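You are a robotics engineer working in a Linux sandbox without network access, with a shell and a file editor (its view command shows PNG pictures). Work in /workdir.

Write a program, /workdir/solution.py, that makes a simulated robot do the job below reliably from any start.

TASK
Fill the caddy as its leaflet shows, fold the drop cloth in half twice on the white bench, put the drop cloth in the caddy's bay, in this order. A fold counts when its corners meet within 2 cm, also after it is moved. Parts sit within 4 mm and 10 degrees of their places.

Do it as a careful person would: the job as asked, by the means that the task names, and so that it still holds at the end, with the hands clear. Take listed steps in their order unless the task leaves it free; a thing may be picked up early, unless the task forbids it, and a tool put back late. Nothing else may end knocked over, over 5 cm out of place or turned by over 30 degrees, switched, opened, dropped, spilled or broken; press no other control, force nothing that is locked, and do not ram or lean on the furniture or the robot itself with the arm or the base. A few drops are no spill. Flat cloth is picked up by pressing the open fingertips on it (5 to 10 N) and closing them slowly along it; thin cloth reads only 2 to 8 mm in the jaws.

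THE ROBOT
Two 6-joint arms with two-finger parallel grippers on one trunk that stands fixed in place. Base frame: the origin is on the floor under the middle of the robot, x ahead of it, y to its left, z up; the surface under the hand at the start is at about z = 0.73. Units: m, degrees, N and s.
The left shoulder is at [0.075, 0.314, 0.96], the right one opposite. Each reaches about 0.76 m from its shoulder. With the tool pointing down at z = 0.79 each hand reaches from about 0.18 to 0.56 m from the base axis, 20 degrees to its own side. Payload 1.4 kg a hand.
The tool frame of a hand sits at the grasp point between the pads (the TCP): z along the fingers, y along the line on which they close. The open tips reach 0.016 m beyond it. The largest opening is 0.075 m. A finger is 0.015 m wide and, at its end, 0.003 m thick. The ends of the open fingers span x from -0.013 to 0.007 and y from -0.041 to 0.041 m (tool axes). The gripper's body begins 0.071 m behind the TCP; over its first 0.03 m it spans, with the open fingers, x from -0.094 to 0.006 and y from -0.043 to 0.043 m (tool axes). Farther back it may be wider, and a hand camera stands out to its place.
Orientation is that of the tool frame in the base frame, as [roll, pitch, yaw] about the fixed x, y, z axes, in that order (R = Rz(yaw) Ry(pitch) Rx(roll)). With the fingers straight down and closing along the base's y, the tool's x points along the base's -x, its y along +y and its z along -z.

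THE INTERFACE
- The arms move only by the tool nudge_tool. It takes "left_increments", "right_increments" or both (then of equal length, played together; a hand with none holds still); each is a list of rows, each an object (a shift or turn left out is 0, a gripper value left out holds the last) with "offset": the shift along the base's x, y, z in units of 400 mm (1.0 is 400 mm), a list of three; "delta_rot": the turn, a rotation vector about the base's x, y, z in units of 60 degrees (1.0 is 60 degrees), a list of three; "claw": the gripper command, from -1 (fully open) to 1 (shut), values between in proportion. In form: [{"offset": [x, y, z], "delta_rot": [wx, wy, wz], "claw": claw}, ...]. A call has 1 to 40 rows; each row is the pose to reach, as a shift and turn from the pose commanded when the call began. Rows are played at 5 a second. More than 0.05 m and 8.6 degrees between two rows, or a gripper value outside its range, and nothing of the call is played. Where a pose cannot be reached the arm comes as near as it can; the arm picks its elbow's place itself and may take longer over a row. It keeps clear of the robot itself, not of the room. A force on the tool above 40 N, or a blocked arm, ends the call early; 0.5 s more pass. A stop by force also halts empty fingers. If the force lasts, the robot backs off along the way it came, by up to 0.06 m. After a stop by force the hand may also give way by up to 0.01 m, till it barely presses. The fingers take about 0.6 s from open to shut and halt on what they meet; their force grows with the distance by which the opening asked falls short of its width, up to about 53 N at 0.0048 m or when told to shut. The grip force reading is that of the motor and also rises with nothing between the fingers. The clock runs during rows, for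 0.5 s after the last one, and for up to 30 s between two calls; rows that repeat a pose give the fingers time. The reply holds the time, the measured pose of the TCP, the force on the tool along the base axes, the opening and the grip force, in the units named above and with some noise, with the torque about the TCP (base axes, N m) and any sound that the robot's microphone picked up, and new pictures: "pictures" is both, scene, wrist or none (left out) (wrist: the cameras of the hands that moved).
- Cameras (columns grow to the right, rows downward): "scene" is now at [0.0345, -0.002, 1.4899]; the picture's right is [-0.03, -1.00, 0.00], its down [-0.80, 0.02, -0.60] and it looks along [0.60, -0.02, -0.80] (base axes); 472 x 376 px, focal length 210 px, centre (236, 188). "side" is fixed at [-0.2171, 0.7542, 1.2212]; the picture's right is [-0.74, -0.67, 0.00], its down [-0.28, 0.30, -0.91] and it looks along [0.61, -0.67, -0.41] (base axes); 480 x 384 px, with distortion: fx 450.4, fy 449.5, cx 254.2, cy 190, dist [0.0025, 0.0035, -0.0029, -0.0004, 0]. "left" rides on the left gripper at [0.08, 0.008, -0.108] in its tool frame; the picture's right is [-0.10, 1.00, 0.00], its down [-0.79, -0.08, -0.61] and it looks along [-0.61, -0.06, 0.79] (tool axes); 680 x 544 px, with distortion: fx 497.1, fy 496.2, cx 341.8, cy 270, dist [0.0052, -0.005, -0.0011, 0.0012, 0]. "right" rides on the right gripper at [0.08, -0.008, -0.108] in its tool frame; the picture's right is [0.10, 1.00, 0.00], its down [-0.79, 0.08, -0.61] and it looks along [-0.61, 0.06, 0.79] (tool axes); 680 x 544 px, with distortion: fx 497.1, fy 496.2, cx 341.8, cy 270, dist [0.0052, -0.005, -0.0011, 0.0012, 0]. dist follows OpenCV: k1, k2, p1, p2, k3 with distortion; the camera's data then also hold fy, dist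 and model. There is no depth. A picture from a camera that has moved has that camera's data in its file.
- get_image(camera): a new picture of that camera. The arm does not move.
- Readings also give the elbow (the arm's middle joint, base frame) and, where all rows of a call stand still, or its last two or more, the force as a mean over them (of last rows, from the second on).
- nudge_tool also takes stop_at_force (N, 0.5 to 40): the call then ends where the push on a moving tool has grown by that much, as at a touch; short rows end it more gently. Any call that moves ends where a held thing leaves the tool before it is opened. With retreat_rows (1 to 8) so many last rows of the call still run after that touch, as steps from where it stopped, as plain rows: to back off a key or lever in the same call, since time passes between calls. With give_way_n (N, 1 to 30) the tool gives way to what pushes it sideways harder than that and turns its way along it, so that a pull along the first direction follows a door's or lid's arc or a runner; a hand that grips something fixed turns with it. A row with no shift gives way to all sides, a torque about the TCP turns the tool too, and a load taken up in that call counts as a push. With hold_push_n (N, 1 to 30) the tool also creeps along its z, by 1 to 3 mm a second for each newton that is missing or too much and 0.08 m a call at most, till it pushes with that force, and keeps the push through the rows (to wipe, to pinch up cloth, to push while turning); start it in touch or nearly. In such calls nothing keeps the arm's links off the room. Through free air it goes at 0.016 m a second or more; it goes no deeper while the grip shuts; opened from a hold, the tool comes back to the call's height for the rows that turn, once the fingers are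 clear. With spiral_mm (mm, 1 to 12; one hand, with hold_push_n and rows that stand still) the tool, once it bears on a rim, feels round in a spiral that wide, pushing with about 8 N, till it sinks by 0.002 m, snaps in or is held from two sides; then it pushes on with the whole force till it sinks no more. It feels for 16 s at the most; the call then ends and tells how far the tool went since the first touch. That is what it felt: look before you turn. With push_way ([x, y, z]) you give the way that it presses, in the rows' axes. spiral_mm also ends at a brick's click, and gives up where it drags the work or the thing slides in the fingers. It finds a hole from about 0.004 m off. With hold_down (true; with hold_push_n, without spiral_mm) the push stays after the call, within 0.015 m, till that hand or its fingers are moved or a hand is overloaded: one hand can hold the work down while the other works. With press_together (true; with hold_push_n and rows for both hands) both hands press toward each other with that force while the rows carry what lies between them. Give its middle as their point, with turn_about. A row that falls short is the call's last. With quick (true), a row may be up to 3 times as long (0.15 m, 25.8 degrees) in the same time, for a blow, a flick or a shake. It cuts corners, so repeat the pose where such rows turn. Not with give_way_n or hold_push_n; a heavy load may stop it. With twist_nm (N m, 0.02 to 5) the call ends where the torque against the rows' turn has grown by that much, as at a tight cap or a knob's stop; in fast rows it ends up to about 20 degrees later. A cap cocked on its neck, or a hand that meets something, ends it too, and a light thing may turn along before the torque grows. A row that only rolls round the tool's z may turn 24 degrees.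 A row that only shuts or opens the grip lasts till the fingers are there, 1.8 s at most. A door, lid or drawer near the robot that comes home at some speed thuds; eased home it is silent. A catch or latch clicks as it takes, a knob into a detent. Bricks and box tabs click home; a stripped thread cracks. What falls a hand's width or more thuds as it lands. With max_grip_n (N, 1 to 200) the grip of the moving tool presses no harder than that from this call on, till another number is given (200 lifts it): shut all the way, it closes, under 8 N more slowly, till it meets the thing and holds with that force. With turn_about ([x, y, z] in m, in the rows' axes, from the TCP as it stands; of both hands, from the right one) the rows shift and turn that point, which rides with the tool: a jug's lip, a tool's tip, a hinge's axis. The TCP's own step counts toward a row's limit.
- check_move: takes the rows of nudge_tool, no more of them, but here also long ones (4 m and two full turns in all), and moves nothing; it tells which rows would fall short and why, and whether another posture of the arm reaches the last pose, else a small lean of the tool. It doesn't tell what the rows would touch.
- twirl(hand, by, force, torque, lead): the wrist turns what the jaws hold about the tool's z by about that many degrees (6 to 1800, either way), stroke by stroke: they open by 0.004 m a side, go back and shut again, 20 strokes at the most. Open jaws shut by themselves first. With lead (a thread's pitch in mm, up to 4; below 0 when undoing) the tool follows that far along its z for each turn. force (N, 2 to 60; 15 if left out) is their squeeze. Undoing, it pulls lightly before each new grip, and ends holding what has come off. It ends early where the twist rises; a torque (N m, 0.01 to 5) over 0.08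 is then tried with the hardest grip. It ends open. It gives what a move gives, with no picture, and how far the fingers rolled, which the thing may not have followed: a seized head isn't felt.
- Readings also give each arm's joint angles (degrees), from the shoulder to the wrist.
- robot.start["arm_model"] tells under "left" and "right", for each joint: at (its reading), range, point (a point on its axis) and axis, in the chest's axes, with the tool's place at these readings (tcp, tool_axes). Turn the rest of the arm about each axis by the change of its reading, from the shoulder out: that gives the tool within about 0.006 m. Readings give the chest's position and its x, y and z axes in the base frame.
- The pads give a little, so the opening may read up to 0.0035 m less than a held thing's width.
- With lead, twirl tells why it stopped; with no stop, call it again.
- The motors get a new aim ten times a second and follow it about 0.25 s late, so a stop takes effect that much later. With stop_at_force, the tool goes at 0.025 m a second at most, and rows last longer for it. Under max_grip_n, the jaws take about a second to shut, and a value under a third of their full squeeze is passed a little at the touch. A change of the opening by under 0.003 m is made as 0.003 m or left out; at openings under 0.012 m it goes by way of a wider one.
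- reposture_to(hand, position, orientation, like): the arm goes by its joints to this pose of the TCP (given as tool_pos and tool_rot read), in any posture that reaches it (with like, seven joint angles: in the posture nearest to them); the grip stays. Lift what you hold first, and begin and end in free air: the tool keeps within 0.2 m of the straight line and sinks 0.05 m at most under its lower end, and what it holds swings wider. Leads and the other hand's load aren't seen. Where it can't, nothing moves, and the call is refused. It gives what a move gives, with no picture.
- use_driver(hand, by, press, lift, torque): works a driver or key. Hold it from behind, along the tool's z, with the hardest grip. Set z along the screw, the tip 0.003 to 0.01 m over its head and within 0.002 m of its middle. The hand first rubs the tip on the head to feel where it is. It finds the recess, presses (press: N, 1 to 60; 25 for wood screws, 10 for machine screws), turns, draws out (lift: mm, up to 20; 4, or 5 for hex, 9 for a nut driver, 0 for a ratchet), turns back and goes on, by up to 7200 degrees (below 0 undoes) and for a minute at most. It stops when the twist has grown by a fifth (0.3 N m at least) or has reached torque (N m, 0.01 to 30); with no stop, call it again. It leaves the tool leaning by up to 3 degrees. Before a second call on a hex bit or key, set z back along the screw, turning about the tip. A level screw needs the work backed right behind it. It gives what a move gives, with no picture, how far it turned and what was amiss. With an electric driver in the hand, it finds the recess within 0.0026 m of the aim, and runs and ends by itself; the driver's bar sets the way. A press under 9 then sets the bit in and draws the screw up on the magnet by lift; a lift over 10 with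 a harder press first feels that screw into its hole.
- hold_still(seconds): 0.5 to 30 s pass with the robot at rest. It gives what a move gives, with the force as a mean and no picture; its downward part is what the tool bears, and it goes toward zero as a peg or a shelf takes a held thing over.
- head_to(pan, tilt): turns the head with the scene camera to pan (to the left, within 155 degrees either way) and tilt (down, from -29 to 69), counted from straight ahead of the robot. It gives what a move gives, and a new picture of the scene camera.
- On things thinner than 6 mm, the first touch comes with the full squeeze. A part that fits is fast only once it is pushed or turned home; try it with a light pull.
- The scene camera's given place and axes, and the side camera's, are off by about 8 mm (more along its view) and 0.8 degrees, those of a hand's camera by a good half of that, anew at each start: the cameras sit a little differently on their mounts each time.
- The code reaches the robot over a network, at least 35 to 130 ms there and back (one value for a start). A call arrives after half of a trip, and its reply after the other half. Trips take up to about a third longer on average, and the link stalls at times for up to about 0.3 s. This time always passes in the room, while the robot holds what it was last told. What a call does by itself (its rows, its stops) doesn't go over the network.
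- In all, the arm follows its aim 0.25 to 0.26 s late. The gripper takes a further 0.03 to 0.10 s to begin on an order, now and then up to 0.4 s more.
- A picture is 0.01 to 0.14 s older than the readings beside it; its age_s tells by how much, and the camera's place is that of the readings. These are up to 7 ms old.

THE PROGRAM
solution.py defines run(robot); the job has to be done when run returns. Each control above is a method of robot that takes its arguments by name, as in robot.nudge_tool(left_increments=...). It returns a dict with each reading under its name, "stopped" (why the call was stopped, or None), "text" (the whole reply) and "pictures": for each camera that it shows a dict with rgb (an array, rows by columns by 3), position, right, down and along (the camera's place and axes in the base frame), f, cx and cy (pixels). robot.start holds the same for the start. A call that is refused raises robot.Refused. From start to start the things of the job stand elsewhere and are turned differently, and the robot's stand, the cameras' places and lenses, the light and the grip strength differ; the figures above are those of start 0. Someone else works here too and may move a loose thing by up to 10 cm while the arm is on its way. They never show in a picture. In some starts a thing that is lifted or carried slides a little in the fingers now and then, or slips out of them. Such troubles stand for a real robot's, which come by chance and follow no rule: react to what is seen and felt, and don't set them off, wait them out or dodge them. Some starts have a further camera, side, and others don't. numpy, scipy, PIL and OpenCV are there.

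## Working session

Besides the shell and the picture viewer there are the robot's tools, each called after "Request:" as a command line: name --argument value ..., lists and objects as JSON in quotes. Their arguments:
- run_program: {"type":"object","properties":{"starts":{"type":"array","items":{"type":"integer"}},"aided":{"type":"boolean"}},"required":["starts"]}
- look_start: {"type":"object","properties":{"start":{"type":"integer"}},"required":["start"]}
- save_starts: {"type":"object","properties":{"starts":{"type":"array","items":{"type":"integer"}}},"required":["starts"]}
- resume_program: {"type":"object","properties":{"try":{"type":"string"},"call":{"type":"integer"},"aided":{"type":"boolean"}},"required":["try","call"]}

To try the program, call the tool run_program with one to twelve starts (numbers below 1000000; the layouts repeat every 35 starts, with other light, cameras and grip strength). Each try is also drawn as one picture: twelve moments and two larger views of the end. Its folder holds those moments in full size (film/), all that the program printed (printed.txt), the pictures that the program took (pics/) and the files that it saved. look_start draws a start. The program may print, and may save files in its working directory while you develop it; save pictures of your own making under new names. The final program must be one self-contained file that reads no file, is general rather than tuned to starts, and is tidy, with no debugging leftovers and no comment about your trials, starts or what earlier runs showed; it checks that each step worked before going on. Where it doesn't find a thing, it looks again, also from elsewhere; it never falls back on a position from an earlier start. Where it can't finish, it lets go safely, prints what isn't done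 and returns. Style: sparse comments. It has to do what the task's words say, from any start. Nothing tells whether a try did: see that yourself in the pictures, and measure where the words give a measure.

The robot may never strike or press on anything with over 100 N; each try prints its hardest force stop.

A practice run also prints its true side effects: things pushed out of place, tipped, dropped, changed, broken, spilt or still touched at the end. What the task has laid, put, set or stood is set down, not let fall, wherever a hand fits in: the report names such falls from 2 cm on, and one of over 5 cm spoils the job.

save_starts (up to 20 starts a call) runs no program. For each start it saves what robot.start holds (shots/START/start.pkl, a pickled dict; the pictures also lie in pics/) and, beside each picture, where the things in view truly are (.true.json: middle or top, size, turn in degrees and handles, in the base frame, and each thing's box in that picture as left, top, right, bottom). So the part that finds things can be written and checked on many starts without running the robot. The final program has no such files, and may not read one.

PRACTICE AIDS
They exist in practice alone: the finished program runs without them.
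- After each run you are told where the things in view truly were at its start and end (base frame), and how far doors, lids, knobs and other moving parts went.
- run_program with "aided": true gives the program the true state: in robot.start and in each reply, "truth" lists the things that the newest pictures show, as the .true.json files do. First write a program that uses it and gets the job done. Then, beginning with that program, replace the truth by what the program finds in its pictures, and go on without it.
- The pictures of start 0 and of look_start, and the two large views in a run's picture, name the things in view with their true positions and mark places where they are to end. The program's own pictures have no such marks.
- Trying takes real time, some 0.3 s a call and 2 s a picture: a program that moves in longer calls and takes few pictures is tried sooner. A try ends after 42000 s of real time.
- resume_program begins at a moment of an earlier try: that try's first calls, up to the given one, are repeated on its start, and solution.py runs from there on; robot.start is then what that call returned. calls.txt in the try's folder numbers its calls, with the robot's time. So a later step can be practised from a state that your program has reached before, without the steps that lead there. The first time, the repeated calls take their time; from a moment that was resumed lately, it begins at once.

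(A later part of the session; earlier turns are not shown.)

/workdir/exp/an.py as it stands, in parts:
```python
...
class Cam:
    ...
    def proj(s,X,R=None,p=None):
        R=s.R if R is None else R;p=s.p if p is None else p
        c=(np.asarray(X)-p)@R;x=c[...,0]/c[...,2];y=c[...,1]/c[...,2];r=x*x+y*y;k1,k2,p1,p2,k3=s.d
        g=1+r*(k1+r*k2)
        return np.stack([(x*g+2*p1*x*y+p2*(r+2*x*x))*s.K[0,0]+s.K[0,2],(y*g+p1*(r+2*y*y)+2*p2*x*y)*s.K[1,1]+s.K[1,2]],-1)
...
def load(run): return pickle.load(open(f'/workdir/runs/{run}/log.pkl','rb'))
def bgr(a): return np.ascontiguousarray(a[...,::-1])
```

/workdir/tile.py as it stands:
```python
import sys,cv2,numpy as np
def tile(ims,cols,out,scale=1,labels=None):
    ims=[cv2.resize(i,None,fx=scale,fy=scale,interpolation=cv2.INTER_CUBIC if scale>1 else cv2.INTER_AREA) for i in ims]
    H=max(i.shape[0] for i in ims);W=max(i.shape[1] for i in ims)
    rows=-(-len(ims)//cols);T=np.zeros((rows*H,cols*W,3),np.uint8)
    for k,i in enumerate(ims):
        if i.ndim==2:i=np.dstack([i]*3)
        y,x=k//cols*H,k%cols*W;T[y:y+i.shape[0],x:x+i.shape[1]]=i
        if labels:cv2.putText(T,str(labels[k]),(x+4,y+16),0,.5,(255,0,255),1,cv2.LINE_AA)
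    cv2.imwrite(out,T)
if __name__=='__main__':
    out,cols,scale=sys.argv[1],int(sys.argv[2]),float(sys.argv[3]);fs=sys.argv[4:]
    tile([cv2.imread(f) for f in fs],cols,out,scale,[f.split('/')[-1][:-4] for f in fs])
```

Request:
run_program --starts '[0,1]'

```text
start 0: the program ran to its end; ended at 28 s after 436 calls; force stops 0; side effects: none; picture: runs/004_start0/film.png
truly, at the start (base frame, m): paint caddy middle [0.477, -0.334, 0.748], turned 174.0 degrees; red paint pot middle [0.37, 0.204, 0.746], turned 5.0 degrees; yellow paint pot middle [0.491, 0.382, 0.764], turned -98.0 degrees; green paint pot middle [0.624, 0.397, 0.752], turned -158.0 degrees; blue paint pot middle [0.409, 0.296, 0.764], turned 72.0 degrees; white paint pot middle [0.642, 0.271, 0.752], turned -72.0 degrees; black paint pot middle [0.273, 0.393, 0.752], turned -167.0 degrees; stencil brush middle [0.566, 0.363, 0.791], turned -94.0 degrees; stencil brush middle [0.562, 0.311, 0.791], turned -94.0 degrees; stencil brush middle [0.558, 0.259, 0.791], turned -94.0 degrees; drop cloth middle [0.495, 0.08, 0.731], its own corners [[0.296, 0.226, 0.731], [0.297, -0.068, 0.731], [0.693, -0.066, 0.731], [0.693, 0.225, 0.731]], 99% lying open; white bench top [0.595, -0.17, 0.73], turned -90.0 degrees; caddy's bay top [0.471, -0.388, 0.736], turned 174.0 degrees; brown project board middle [0.457, 0.318, 0.745], turned -94.0 degrees
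truly, at the end (base frame, m): paint caddy middle [0.477, -0.334, 0.748], turned 174.0 degrees; red paint pot middle [0.37, 0.204, 0.746], turned 5.0 degrees; yellow paint pot middle [0.491, 0.382, 0.764], turned -98.0 degrees; green paint pot middle [0.624, 0.397, 0.752], turned -158.0 degrees; blue paint pot middle [0.409, 0.296, 0.764], turned 72.0 degrees; white paint pot middle [0.642, 0.271, 0.752], turned -72.0 degrees; black paint pot middle [0.273, 0.393, 0.752], turned -167.0 degrees; stencil brush middle [0.566, 0.363, 0.791], turned -94.0 degrees; stencil brush middle [0.562, 0.311, 0.791], turned -94.0 degrees; stencil brush middle [0.558, 0.259, 0.791], turned -94.0 degrees; drop cloth middle [0.495, 0.08, 0.731], its own corners [[0.296, 0.226, 0.731], [0.297, -0.068, 0.731], [0.693, -0.066, 0.731], [0.693, 0.225, 0.731]], 99% lying open; white bench top [0.595, -0.17, 0.73], turned -90.0 degrees; caddy's bay top [0.471, -0.388, 0.736], turned 174.0 degrees; brown project board middle [0.457, 0.318, 0.745], turned -94.0 degrees

start 1: the program ran to its end; ended at 68 s after 74 calls; force stops 0; side effects: none; picture: runs/004_start1/film.png
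truly, at the start (base frame, m): paint caddy middle [0.388, -0.405, 0.748], turned -81.0 degrees; red paint pot middle [0.282, 0.275, 0.764], turned -7.0 degrees; yellow paint pot middle [0.55, 0.272, 0.745], turned 87.0 degrees; green paint pot middle [0.23, 0.196, 0.764], turned 110.0 degrees; blue paint pot middle [0.359, 0.35, 0.752], turned -53.0 degrees; black paint pot middle [0.302, 0.342, 0.752], turned 129.0 degrees; stencil brush middle [0.475, 0.298, 0.791], turned -90.0 degrees; stencil brush middle [0.475, 0.246, 0.791], turned -90.0 degrees; stencil brush middle [0.475, 0.194, 0.791], turned -90.0 degrees; drop cloth middle [0.395, -0.02, 0.731], its own corners [[0.195, 0.127, 0.731], [0.197, -0.168, 0.731], [0.593, -0.166, 0.731], [0.593, 0.125, 0.731]], 99% lying open; white bench top [0.495, -0.27, 0.73], turned -90.0 degrees; caddy's bay top [0.442, -0.397, 0.736], turned -81.0 degrees; brown project board middle [0.37, 0.245, 0.745], turned -90.0 degrees; paint caddy leaflet middle [0.714, -0.039, 0.863], turned -90.0 degrees
truly, at the end (base frame, m): paint caddy middle [0.388, -0.405, 0.748], turned -81.0 degrees; red paint pot middle [0.282, 0.275, 0.764], turned -7.0 degrees; yellow paint pot middle [0.55, 0.272, 0.745], turned 87.0 degrees; green paint pot middle [0.23, 0.196, 0.764], turned 110.0 degrees; blue paint pot middle [0.359, 0.35, 0.752], turned -53.0 degrees; black paint pot middle [0.302, 0.342, 0.752], turned 129.0 degrees; stencil brush middle [0.475, 0.298, 0.791], turned -90.0 degrees; stencil brush middle [0.475, 0.246, 0.791], turned -90.0 degrees; stencil brush middle [0.475, 0.194, 0.791], turned -90.0 degrees; drop cloth middle [0.395, -0.02, 0.731], its own corners [[0.195, 0.127, 0.731], [0.197, -0.168, 0.731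], [0.593, -0.166, 0.731], [0.593, 0.125, 0.731]], 99% lying open; white bench top [0.495, -0.27, 0.73], turned -90.0 degrees; caddy's bay top [0.442, -0.397, 0.736], turned -81.0 degrees; brown project board middle [0.37, 0.245, 0.745], turned -90.0 degrees; paint caddy leaflet middle [0.714, -0.039, 0.863], turned -90.0 degrees
```

```bash
cd /workdir; head -c 1500 runs/004_start0/log.txt; echo; grep PR runs/004_start0/log.txt | awk '{printf "%s %s %s %s %s %s| ", $2,$3,$4,$5,$6,($0~/body/?"B":"o"); if(NR%6==0)print ""}'; python3 - <<'E'
import re,numpy as np
p0=None
for l in open('runs/004_start1/log.txt'):
    v=[float(x) for x in re.findall(r'-?\d+\.?\d*',l.split(' ',1)[1])];p=np.array(v[1:4])*1e3;q=np.array(v[7:14])
    if p0 is None:p0=p;q0=q
    print(l.split()[0],(p-p0).round(1),np.delete(q-q0,2).round(1))
E
```

```text
dict_keys(['stopped', 'text', 'right hand would fall short', 'pictures']) right hand would fall short: row 8, 9, 10, 11 (row 8: the arm would meet the robot's body; short by 0.006 m and 0.0 degrees; no clear posture reaches the last pose from here)
dict_keys(['stopped', 'text', 'every row is in reach', 'pictures']) every row is in reach
PR -0.45 0.75 0 0 0.17 right hand would fall short: row 2 (row 2: the arm would meet the robot's body; short by 0.009 m and 0.0 degrees; no clear posture reaches the last pose from he
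PR -0.45 0.75 0 20 0.198 right hand would fall short: row 2 (row 2: the arm would meet the robot's body; short by 0.005 m and 0.0 degrees; no clear posture reaches the last pose from he
PR -0.45 0.75 0 40 0.227 right hand would fall short: row 2 (row 2: the arm would meet the robot's body; short by 0.006 m and 0.0 degrees; no clear posture reaches the last pose from he
PR -0.45 0.75 90 0 0.259 right hand would fall short: row 2 (row 2: joint 6 at its end (1 is at the shoulder); short by 0.01 m and 0.0 degrees; no clear posture reaches the last pose fr
PR -0.45 0.75 90 30 0.105 right hand would fall short: row 2 (row 2: joint 6 at its end (1 is at the shoulder); short by 0.01 m and 0.0 degrees; no clear posture reaches the last pose fr
PR -0.45 0.75 -90 0 0.184 right hand would fall short: row 2 (row 2: the arm would meet the robot's body; short by 0.006 m and 0.0 degrees; no clear posture reaches the last pose from he
PR -0.45 0.8 0 0 0.175 right hand would fall 
-0.45 0.75 0 0 0.17 B| -0.45 0.75 0 20 0.198 B| -0.45 0.75 0 40 0.227 B| -0.45 0.75 90 0 0.259 o| -0.45 0.75 90 30 0.105 o| -0.45 0.75 -90 0 0.184 B| 
-0.45 0.8 0 0 0.175 B| -0.45 0.8 0 20 0.194 B| -0.45 0.8 0 40 0.222 B| -0.45 0.8 90 0 0.259 o| -0.45 0.8 90 30 0.105 o| -0.45 0.8 -90 0 0.105 o| 
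-0.45 0.9 0 0 0.105 o| -0.45 0.9 0 20 0.105 o| -0.45 0.9 0 40 0.105 o| -0.45 0.9 90 0 0.259 o| -0.45 0.9 90 30 0.105 o| -0.45 0.9 -90 0 0.105 o| 
-0.45 1.0 0 0 0.105 o| -0.45 1.0 0 20 0.105 o| -0.45 1.0 0 40 0.109 o| -0.45 1.0 90 0 0.259 o| -0.45 1.0 90 30 0.105 o| -0.45 1.0 -90 0 0.105 o| 
-0.3 0.75 0 0 0.259 B| -0.3 0.75 0 20 0.306 B| -0.3 0.75 0 40 0.32 B| -0.3 0.75 90 0 0.227 B| -0.3 0.75 90 30 0.227 B| -0.3 0.75 -90 0 0.227 B| 
-0.3 0.8 0 0 0.212 B| -0.3 0.8 0 20 0.241 B| -0.3 0.8 0 40 0.325 B| -0.3 0.8 90 0 0.227 B| -0.3 0.8 90 30 0.227 B| -0.3 0.8 -90 0 0.227 B| 
-0.3 0.9 0 0 0.217 B| -0.3 0.9 0 20 0.264 B| -0.3 0.9 0 40 0.283 B| -0.3 0.9 90 0 0.194 B| -0.3 0.9 90 30 0.194 B| -0.3 0.9 -90 0 0.194 B| 
-0.3 1.0 0 0 0.142 o| -0.3 1.0 0 20 0.114 o| -0.3 1.0 0 40 0.231 B| -0.3 1.0 90 0 0.18 o| -0.3 1.0 90 30 0.245 o| -0.3 1.0 -90 0 0.18 o| 
-0.1 0.75 0 0 0.259 B| -0.1 0.75 0 20 0.306 B| -0.1 0.75 0 40 0.32 B| -0.1 0.75 90 0 0.227 B| -0.1 0.75 90 30 0.227 B| -0.1 0.75 -90 0 0.334 o| 
-0.1 0.8 0 0 0.17 B| -0.1 0.8 0 20 0.194 B| -0.1 0.8 0 40 0.325 B| -0.1 0.8 90 0 0.227 B| -0.1 0.8 90 30 0.227 B| -0.1 0.8 -90 0 0.334 o| 
-0.1 0.9 0 0 0.105 o| -0.1 0.9 0 20 0.105 o| -0.1 0.9 0 40 0.105 o| -0.1 0.9 90 0 0.105 o| -0.1 0.9 90 30 0.105 o| -0.1 0.9 -90 0 0.334 o| 
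-0.1 1.0 0 0 0.105 o| -0.1 1.0 0 20 0.105 o| -0.1 1.0 0 40 0.105 o| -0.1 1.0 90 0 0.105 o| -0.1 1.0 90 30 0.105 o| -0.1 1.0 -90 0 0.334 o| 
still [0. 0. 0.] [0. 0. 0. 0. 0. 0.]
still [-0.1  0.  -0.1] [0. 0. 0. 0. 0. 0.]
down [ 1.6 -0.2  0. ] [ 0.   0.   0.1 -0.5  0.   0. ]
down [ 1.9 -0.1 -1.8] [-0.1  0.   0.5 -1.2 -0.1  0. ]
down [ 2.6  0.2 -2.7] [ 0.   0.   0.8 -1.8 -0.1  0. ]
down [ 2.6  0.2 -7. ] [ 0.   0.5  1.2 -2.5 -0.1  0. ]
down [ 2.2  0.5 -9.3] [ 0.   0.7  1.6 -3.1 -0.1  0. ]
down [  2.3   0.4 -12.8] [ 0.   1.   2.  -3.8 -0.1  0. ]
+x [  1.9   0.1 -15.6] [ 0.   1.5  2.  -3.9 -0.1  0. ]
+x [  1.7   0.1 -16.4] [-0.1  1.6  1.9 -3.9 -0.1  0. ]
+x [  1.6   0.  -19.1] [-0.1  2.2  1.8 -3.9 -0.1  0. ]
+x [  5.    0.4 -19. ] [-0.1  2.7  1.1 -3.9 -0.1  0. ]
+x [  6.2   0.4 -18.9] [-0.1  2.8  0.8 -3.9 -0.1  0. ]
+x [  8.7   0.8 -18.7] [-0.1  3.2  0.3 -3.9 -0.2  0. ]
+x [ 12.4   1.1 -18.9] [-0.1  3.8 -0.5 -3.9 -0.2 -0.1]
+x [ 14.5   1.1 -18.3] [-0.1  4.  -1.  -3.7 -0.2 -0.2]
+x [ 16.4   1.4 -18.5] [-0.1  4.4 -1.5 -3.6 -0.2 -0.2]
+x [ 18.1   1.5 -18.7] [-0.2  4.8 -2.  -3.4 -0.2 -0.2]
-x [ 18.7   1.5 -18.1] [-0.2  4.8 -2.2 -3.3 -0.2 -0.3]
-x [ 18.7   1.6 -18. ] [-0.2  4.8 -2.2 -3.3 -0.2 -0.3]
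-x [ 18.4   1.4 -18.2] [-0.2  4.8 -2.2 -3.3 -0.2 -0.3]
-x [ 15.6   1.1 -19.9] [-0.2  4.8 -1.7 -3.3 -0.2 -0.3]
-x [ 12.7   0.9 -22. ] [-0.2  4.8 -1.3 -3.3 -0.2 -0.3]
-x [  9.2   0.2 -24.4] [-0.2  4.7 -0.7 -3.3 -0.2 -0.3]
-x [  6.7  -0.2 -26.1] [-0.2  4.7 -0.2 -3.3 -0.2 -0.3]
-x [  3.2  -0.3 -27.6] [-0.1  4.5  0.5 -3.4 -0.2 -0.3]
-x [  1.1  -0.5 -27.5] [-0.1  4.   1.1 -3.7 -0.2 -0.3]
-x [ -0.9  -0.5 -27. ] [-0.1  3.5  1.7 -3.8 -0.2 -0.3]
-x [ -3.4  -0.8 -27.4] [-0.1  3.2  2.4 -4.1 -0.2 -0.2]
-x [ -4.1  -0.4 -27.4] [ 0.   3.   2.6 -4.2 -0.2 -0.2]
-x [ -6.4  -1.1 -26.6] [-0.1  2.5  3.2 -4.2 -0.2 -0.2]
-x [ -8.6  -1.3 -27.1] [-0.1  2.1  3.8 -4.5 -0.2 -0.2]
+y [ -8.4  -0.7 -26.9] [ 0.1  2.1  3.8 -4.6 -0.2 -0.2]
+y [ -8.4  -0.4 -26.9] [ 0.1  2.1  3.8 -4.6 -0.2 -0.2]
+y [ -8.8  -0.2 -27.2] [ 0.1  2.1  3.9 -4.6 -0.2 -0.2]
+y [ -9.    0.9 -26.7] [ 0.3  2.   3.9 -4.6 -0.2 -0.2]
+y [ -9.    2.  -26.8] [ 0.5  2.   3.9 -4.6 -0.2 -0.1]
+y [ -9.3   3.3 -26.6] [ 0.6  2.   3.9 -4.6 -0.2  0. ]
+y [ -9.4   3.8 -26.8] [ 0.8  2.   4.  -4.6 -0.2  0.2]
+y [ -9.6   5.1 -26.8] [ 0.9  2.   4.  -4.6 -0.2  0.3]
-y [ -9.6   5.1 -26.7] [ 0.9  2.   4.  -4.6 -0.2  0.3]
-y [ -9.6   4.8 -26.8] [ 0.9  2.   4.  -4.6 -0.2  0.3]
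-y [ -9.5   4.  -26.7] [ 0.8  1.9  4.  -4.6 -0.2  0.3]
-y [ -9.5   3.8 -26.6] [ 0.7  1.9  4.  -4.6 -0.2  0.3]
-y [ -9.5   3.8 -26.5] [ 0.7  1.9  4.  -4.6 -0.2  0.3]
-y [ -9.8   2.7 -26.6] [ 0.6  1.8  4.1 -4.6 -0.2  0.3]
-y [ -9.9   2.6 -26.6] [ 0.6  1.8  4.1 -4.6 -0.2  0.2]
-y [ -9.7   1.8 -26.6] [ 0.4  1.8  4.1 -4.6 -0.2  0.2]
-y [ -9.8   1.8 -26.6] [ 0.4  1.8  4.1 -4.6 -0.2  0.2]
-y [ -9.5   0.3 -26.5] [ 0.2  1.8  4.2 -4.6 -0.3  0.1]
down [ -8.7   0.1 -27. ] [ 0.1  1.8  4.3 -5.1 -0.3  0. ]
down [ -9.   -0.1 -28.6] [ 0.1  1.8  4.7 -5.7 -0.3  0. ]
down [ -8.1  -0.1 -29.6] [ 0.1  1.8  5.  -6.3 -0.3  0. ]
down [ -6.2   0.5 -29.6] [ 0.1  1.8  5.1 -6.8 -0.3  0. ]
down [ -6.2   0.4 -31.4] [ 0.1  1.8  5.6 -7.6 -0.3  0. ]
down [ -5.4   0.1 -32.1] [ 0.1  1.9  5.8 -8.1 -0.3  0. ]
down [ -3.8   0.5 -33.5] [ 0.1  2.   5.9 -8.8 -0.3  0. ]
down [ -3.5   0.3 -36.5] [ 0.1  2.4  6.2 -9.4 -0.3  0. ]
up [ -3.4  -0.1 -36.8] [ 0.   2.4  6.2 -9.5 -0.3 -0.1]
up [ -3.5  -0.1 -36.7] [ 0.   2.4  6.2 -9.5 -0.3 -0.1]
up [ -5.3  -0.4 -36.7] [ 0.   2.4  6.2 -9.1 -0.3 -0.1]
up [ -8.6  -0.9 -37.1] [ 0.   2.3  6.2 -8.3 -0.3 -0.1]
up [-11.   -1.1 -37.1] [ 0.   2.3  6.2 -7.7 -0.3 -0.1]
up [-12.9  -1.5 -36.7] [ 0.   2.3  6.1 -7.  -0.3 -0.1]
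up [-14.6  -1.6 -36.2] [ 0.   2.2  6.  -6.4 -0.3 -0.1]
up [-14.3  -1.8 -33.3] [-0.1  1.9  5.7 -5.9 -0.3 -0.1]
up [-13.2  -2.  -30.4] [-0.1  1.7  5.3 -5.3 -0.3 -0.1]
up [-13.9  -1.5 -27.2] [-0.1  1.3  5.  -4.6 -0.3 -0.1]
up [-14.   -1.7 -23.7] [-0.1  0.9  4.7 -3.9 -0.3 -0.1]
up [-14.3  -2.1 -21.6] [-0.1  0.6  4.5 -3.4 -0.3 -0.1]
still [-14.2  -2.2 -21.2] [-0.1  0.6  4.4 -3.3 -0.3 -0.1]
still [-14.   -2.1 -20.7] [-0.1  0.5  4.4 -3.3 -0.3 -0.1]
```

```bash
cd /workdir
cd exp; cat > a10.py <<'E'
from an import *
ims=[]
for run,names in (('003_start0',('red paint pot','blue paint pot','white paint pot')),('003_start7',('white paint pot','black paint pot','yellow paint pot')),('003_start1',('yellow paint pot','green paint pot','stencil brush'))):
    st,log=load(run);T={t['name']:t for t in st['truth']}
    for n in names:
        c=[]
        for l in log[:22]:
            v=Cam(l[3]['pictures']['left']);X=np.array(T[n]['centre']);u=v.proj(X);d=np.linalg.norm(X-v.p)
            if 90<u[0]<590 and 70<u[1]<190 and (X-v.p)@v.R[:,2]>0:c.append((d,u,v))
        for d,u,v in sorted(c,key=lambda a:a[0])[:1]:
            r=int(497*(.075 if 'brush' in n else .045)/d);im=cv2.getRectSubPix(v.rgb,(2*r,2*r),tuple(u));ims.append(cv2.resize(bgr(im)[::-1,::-1],(400,400),interpolation=cv2.INTER_CUBIC))
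st,log=load('003_start1')
ims.append(bgr(st['pictures']['right']['rgb'])[:400,280:])
st,log=load('003_start0')
ims.append(bgr(st['pictures']['right']['rgb'])[20:420,280:])
ims.append(bgr(log[-4][3]['pictures']['left']['rgb'])[:400,140:540])
tile(ims,4,'/workdir/v/t.png')
E
python3 a10.py
```

```text
(no output)
```

View /workdir/v/t.png

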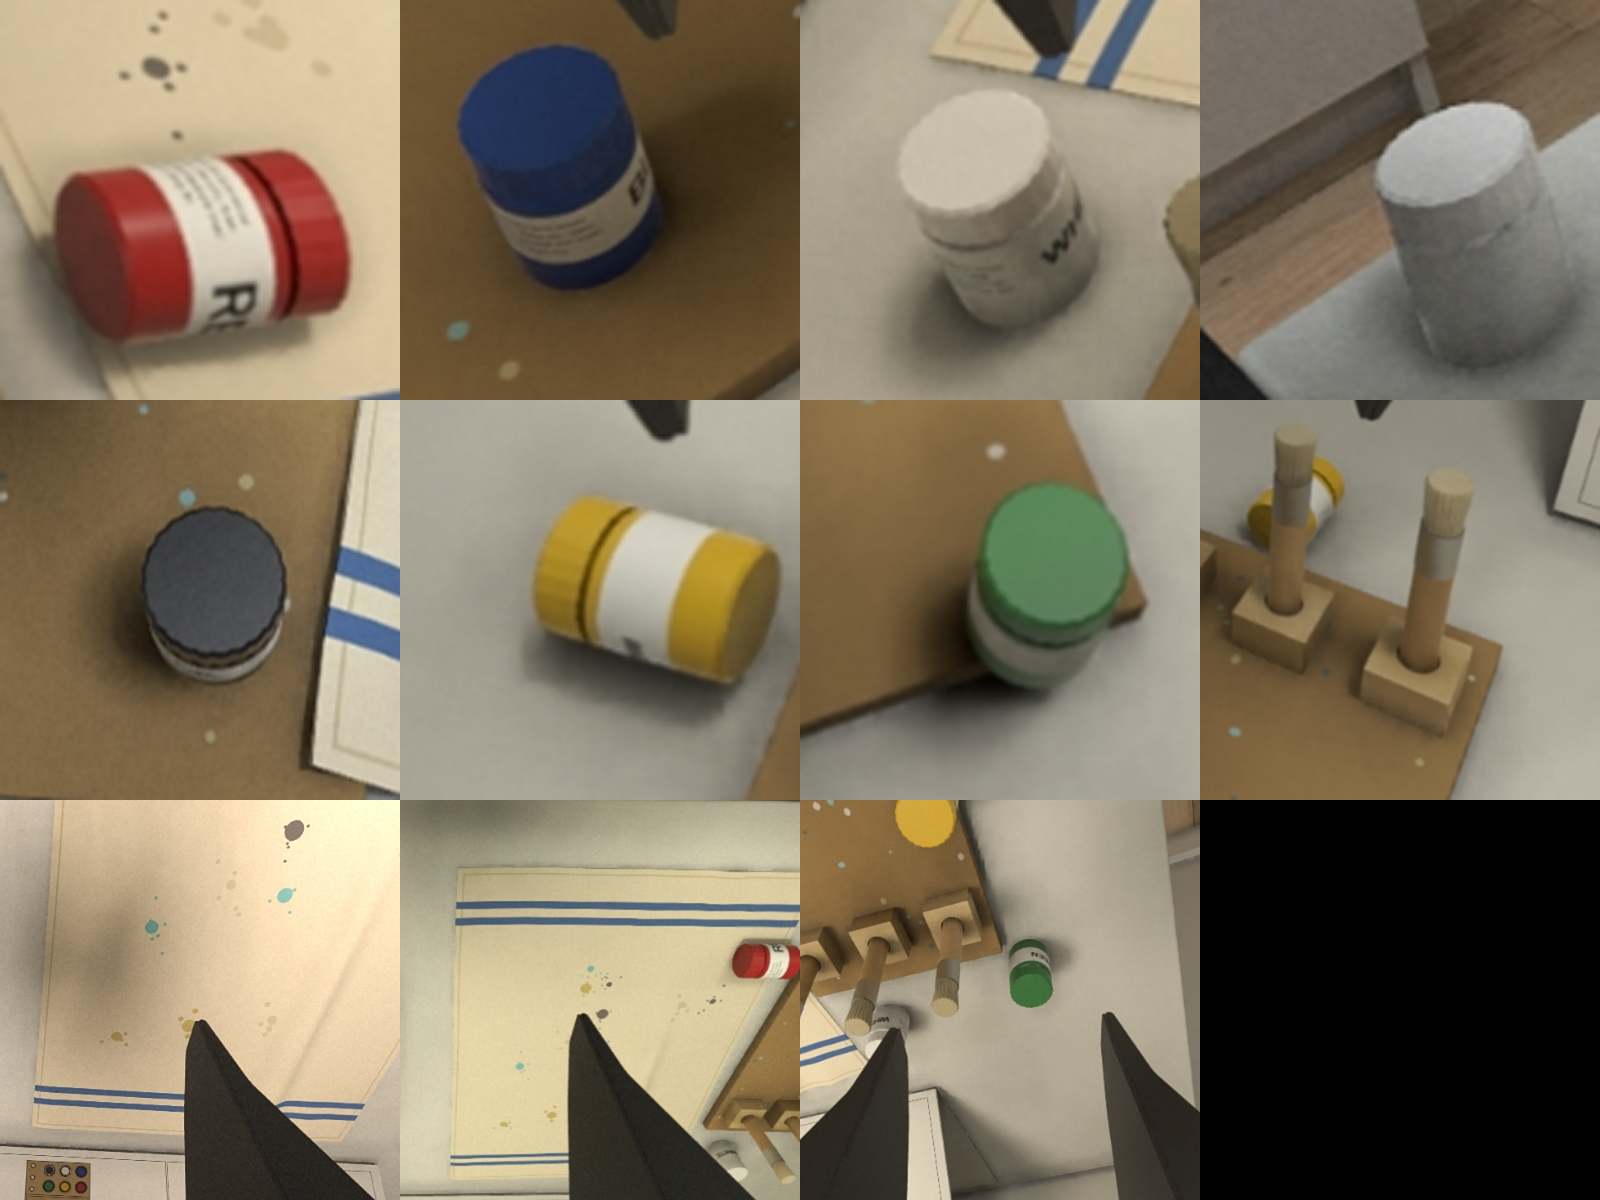

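```bash
cd /workdir && ls && cat exp/xl.py && cat mk.sh && cat tile.py
```

```text
exp
mk.sh
pics
runs
shots
solution.py
src
start0
tile.py
v
import numpy as np, pickle, time, json, os
import cv2
from scipy.spatial.transform import Rotation as Rot
np.set_printoptions(precision=4,suppress=True,linewidth=160)
SIDE={'left':1,'right':-1}
LO=np.radians([-148,-88,2,-88,2,-118]);HI=np.radians([173,118,175,88,178,118])
Q0=np.radians([0,0,90,0,90,0])
def chain(h):
    s=SIDE[h];y=0.3*s
    P=np.array([[.06,y,.92],[.08,y,.96],[.08,y,1.224],[.325,y,1.284],[.399,y,1.284],[.4343,y,1.284]])
    A=np.array([[0,0,-s],[0,1,0],[0,1,0],[0,1,0],[0,0,s],[-s,0,0]],float)
    return P,A,np.array([.5653,y,1.24]),np.array([[0,0,1],[0,1,0],[-1,0,0]],float)
CH={h:chain(h) for h in SIDE}
def rv(v): return cv2.Rodrigues(np.asarray(v,float))[0]
def lg(R): return Rot.from_matrix(R).as_rotvec()
def fk(h,q,full=False):
    P,A,p0,R0=CH[h];R=np.eye(3);t=np.zeros(3);ps=[];ax=[]
    for i in range(6):
        ps.append(R@P[i]+t);ax.append(R@A[i])
        r=rv(A[i]*(q[i]-Q0[i]));t=R@(P[i]-r@P[i])+t;R=R@r
    if full: return R@p0+t,R@R0,np.array(ps),np.array(ax)
    return R@p0+t,R@R0
def ik(h,p,R,q=None):
    if q is None:
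        s=SIDE[h];q=np.radians([0,45,75,50,90,0]);q[0]=-s*np.arctan2(p[1]-.3*s,p[0]-.06)
    q=np.array(q,float)
    for it in range(80):
        pp,RR,ps,ax=fk(h,q,True)
        e=np.r_[p-pp,.2*lg(R@RR.T)]
        if np.linalg.norm(e)<2e-5: break
        J=np.vstack([np.cross(ax,pp-ps).T,.2*ax.T])
        d=np.linalg.solve(J.T@J+1e-4*np.eye(6),J.T@e)
        d*=min(1,.3/np.abs(d).max())
        q=np.clip(q+d,LO,HI);q[2]=max(q[2],np.radians(16))
    return q,np.linalg.norm(e)
DOWN=np.diag([-1.,1,-1])
def ori(head,pitch=0,roll=0):
    return rv([0,0,np.radians(head)])@rv([0,-np.radians(pitch),0])@rv([np.radians(roll),0,0])@DOWN
def camtool(h):
    s=SIDE[h]
    r=np.array([-.1*s,1,0]);a=np.array([-.61,-.06*s,.79]);r/=np.linalg.norm(r);a-=r*(a@r);a/=np.linalg.norm(a)
    return np.array([.08,.008*s,-.108]),np.c_[r,np.cross(a,r),a]
class X:
    def __init__(s,robot):
        s.r=robot;s.last=robot.start;s.log=[];s.n=0
    def pose(s,h):
        return np.array(s.last[h+'_tool_pos']),Rot.from_euler('xyz',s.last[h+'_tool_rot'],degrees=True).as_matrix()
    def q(s,h): return np.radians(np.delete(s.last[h+'_joint angles'],2))
    def call(s,name='nudge_tool',tag='',**k):
        t=time.time();s.last=getattr(s.r,name)(**k);s.dt=time.time()-t
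        s.log.append((tag,name,k,s.last));return s.last
    def rows(s,h,p,R,claw=None,step=.03,dstep=7,hold=0):
        p0,R0=s.pose(h);d=np.asarray(p)-p0;w=lg(R@R0.T)
        n=int(max(1,np.ceil(np.linalg.norm(d)/step),np.ceil(np.degrees(np.linalg.norm(w))/dstep)))
        out=[]
        for i in list(range(1,n+1))+[n]*hold:
            r={'offset':list(d*i/n/.4),'delta_rot':list(np.degrees(w)*i/n/60)}
            if claw is not None:r['claw']=claw
            out.append(r)
        return out
    def go(s,h,p,R=None,claw=None,step=.03,dstep=7,hold=0,tag='',**k):
        if R is None:R=s.pose(h)[1]
        return s.call(tag=tag,**{h+'_increments':s.rows(h,p,R,claw,step,dstep,hold)},**k)
    def pic(s,c,tag=''):
        r=s.r.get_image(camera=c);s.log.append((tag,'get_image',{'camera':c},r));s.last={**s.last,**r};return r['pictures'][c]
    def show(s,h,pre=''):
        l=s.last;print(pre,'t',l['time'],h,l[h+'_tool_pos'],l[h+'_tool_rot'],'F',l[h+'_contact_force'],'w',l[h+'_width'],'g',l[h+'_grip_force'],'stop',l['stopped'],'dt %.1f'%s.dt)
    def look(s,h,target,dist,head,pitch,v=150):
        R=ori(head,pitch);c,Rc=camtool(h);d=R@Rc@np.array([0,(v-270)/497,1]);d/=np.linalg.norm(d)
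        return np.array(target)-d*dist-R@c,R
    def save(s,name='log.pkl'):
        pickle.dump((s.r.start,s.log),open(name,'wb'))
#!/bin/bash
cat /workdir/exp/xl.py /workdir/exp/$1.py > /workdir/solution.py
import sys,cv2,numpy as np
def tile(ims,cols,out,scale=1,labels=None):
    ims=[cv2.resize(i,None,fx=scale,fy=scale,interpolation=cv2.INTER_CUBIC if scale>1 else cv2.INTER_AREA) for i in ims]
    H=max(i.shape[0] for i in ims);W=max(i.shape[1] for i in ims)
    rows=-(-len(ims)//cols);T=np.zeros((rows*H,cols*W,3),np.uint8)
    for k,i in enumerate(ims):
        if i.ndim==2:i=np.dstack([i]*3)
        y,x=k//cols*H,k%cols*W;T[y:y+i.shape[0],x:x+i.shape[1]]=i
        if labels:cv2.putText(T,str(labels[k]),(x+4,y+16),0,.5,(255,0,255),1,cv2.LINE_AA)
    cv2.imwrite(out,T)
if __name__=='__main__':
    out,cols,scale=sys.argv[1],int(sys.argv[2]),float(sys.argv[3]);fs=sys.argv[4:]
    tile([cv2.imread(f) for f in fs],cols,out,scale,[f.split('/')[-1][:-4] for f in fs])
```

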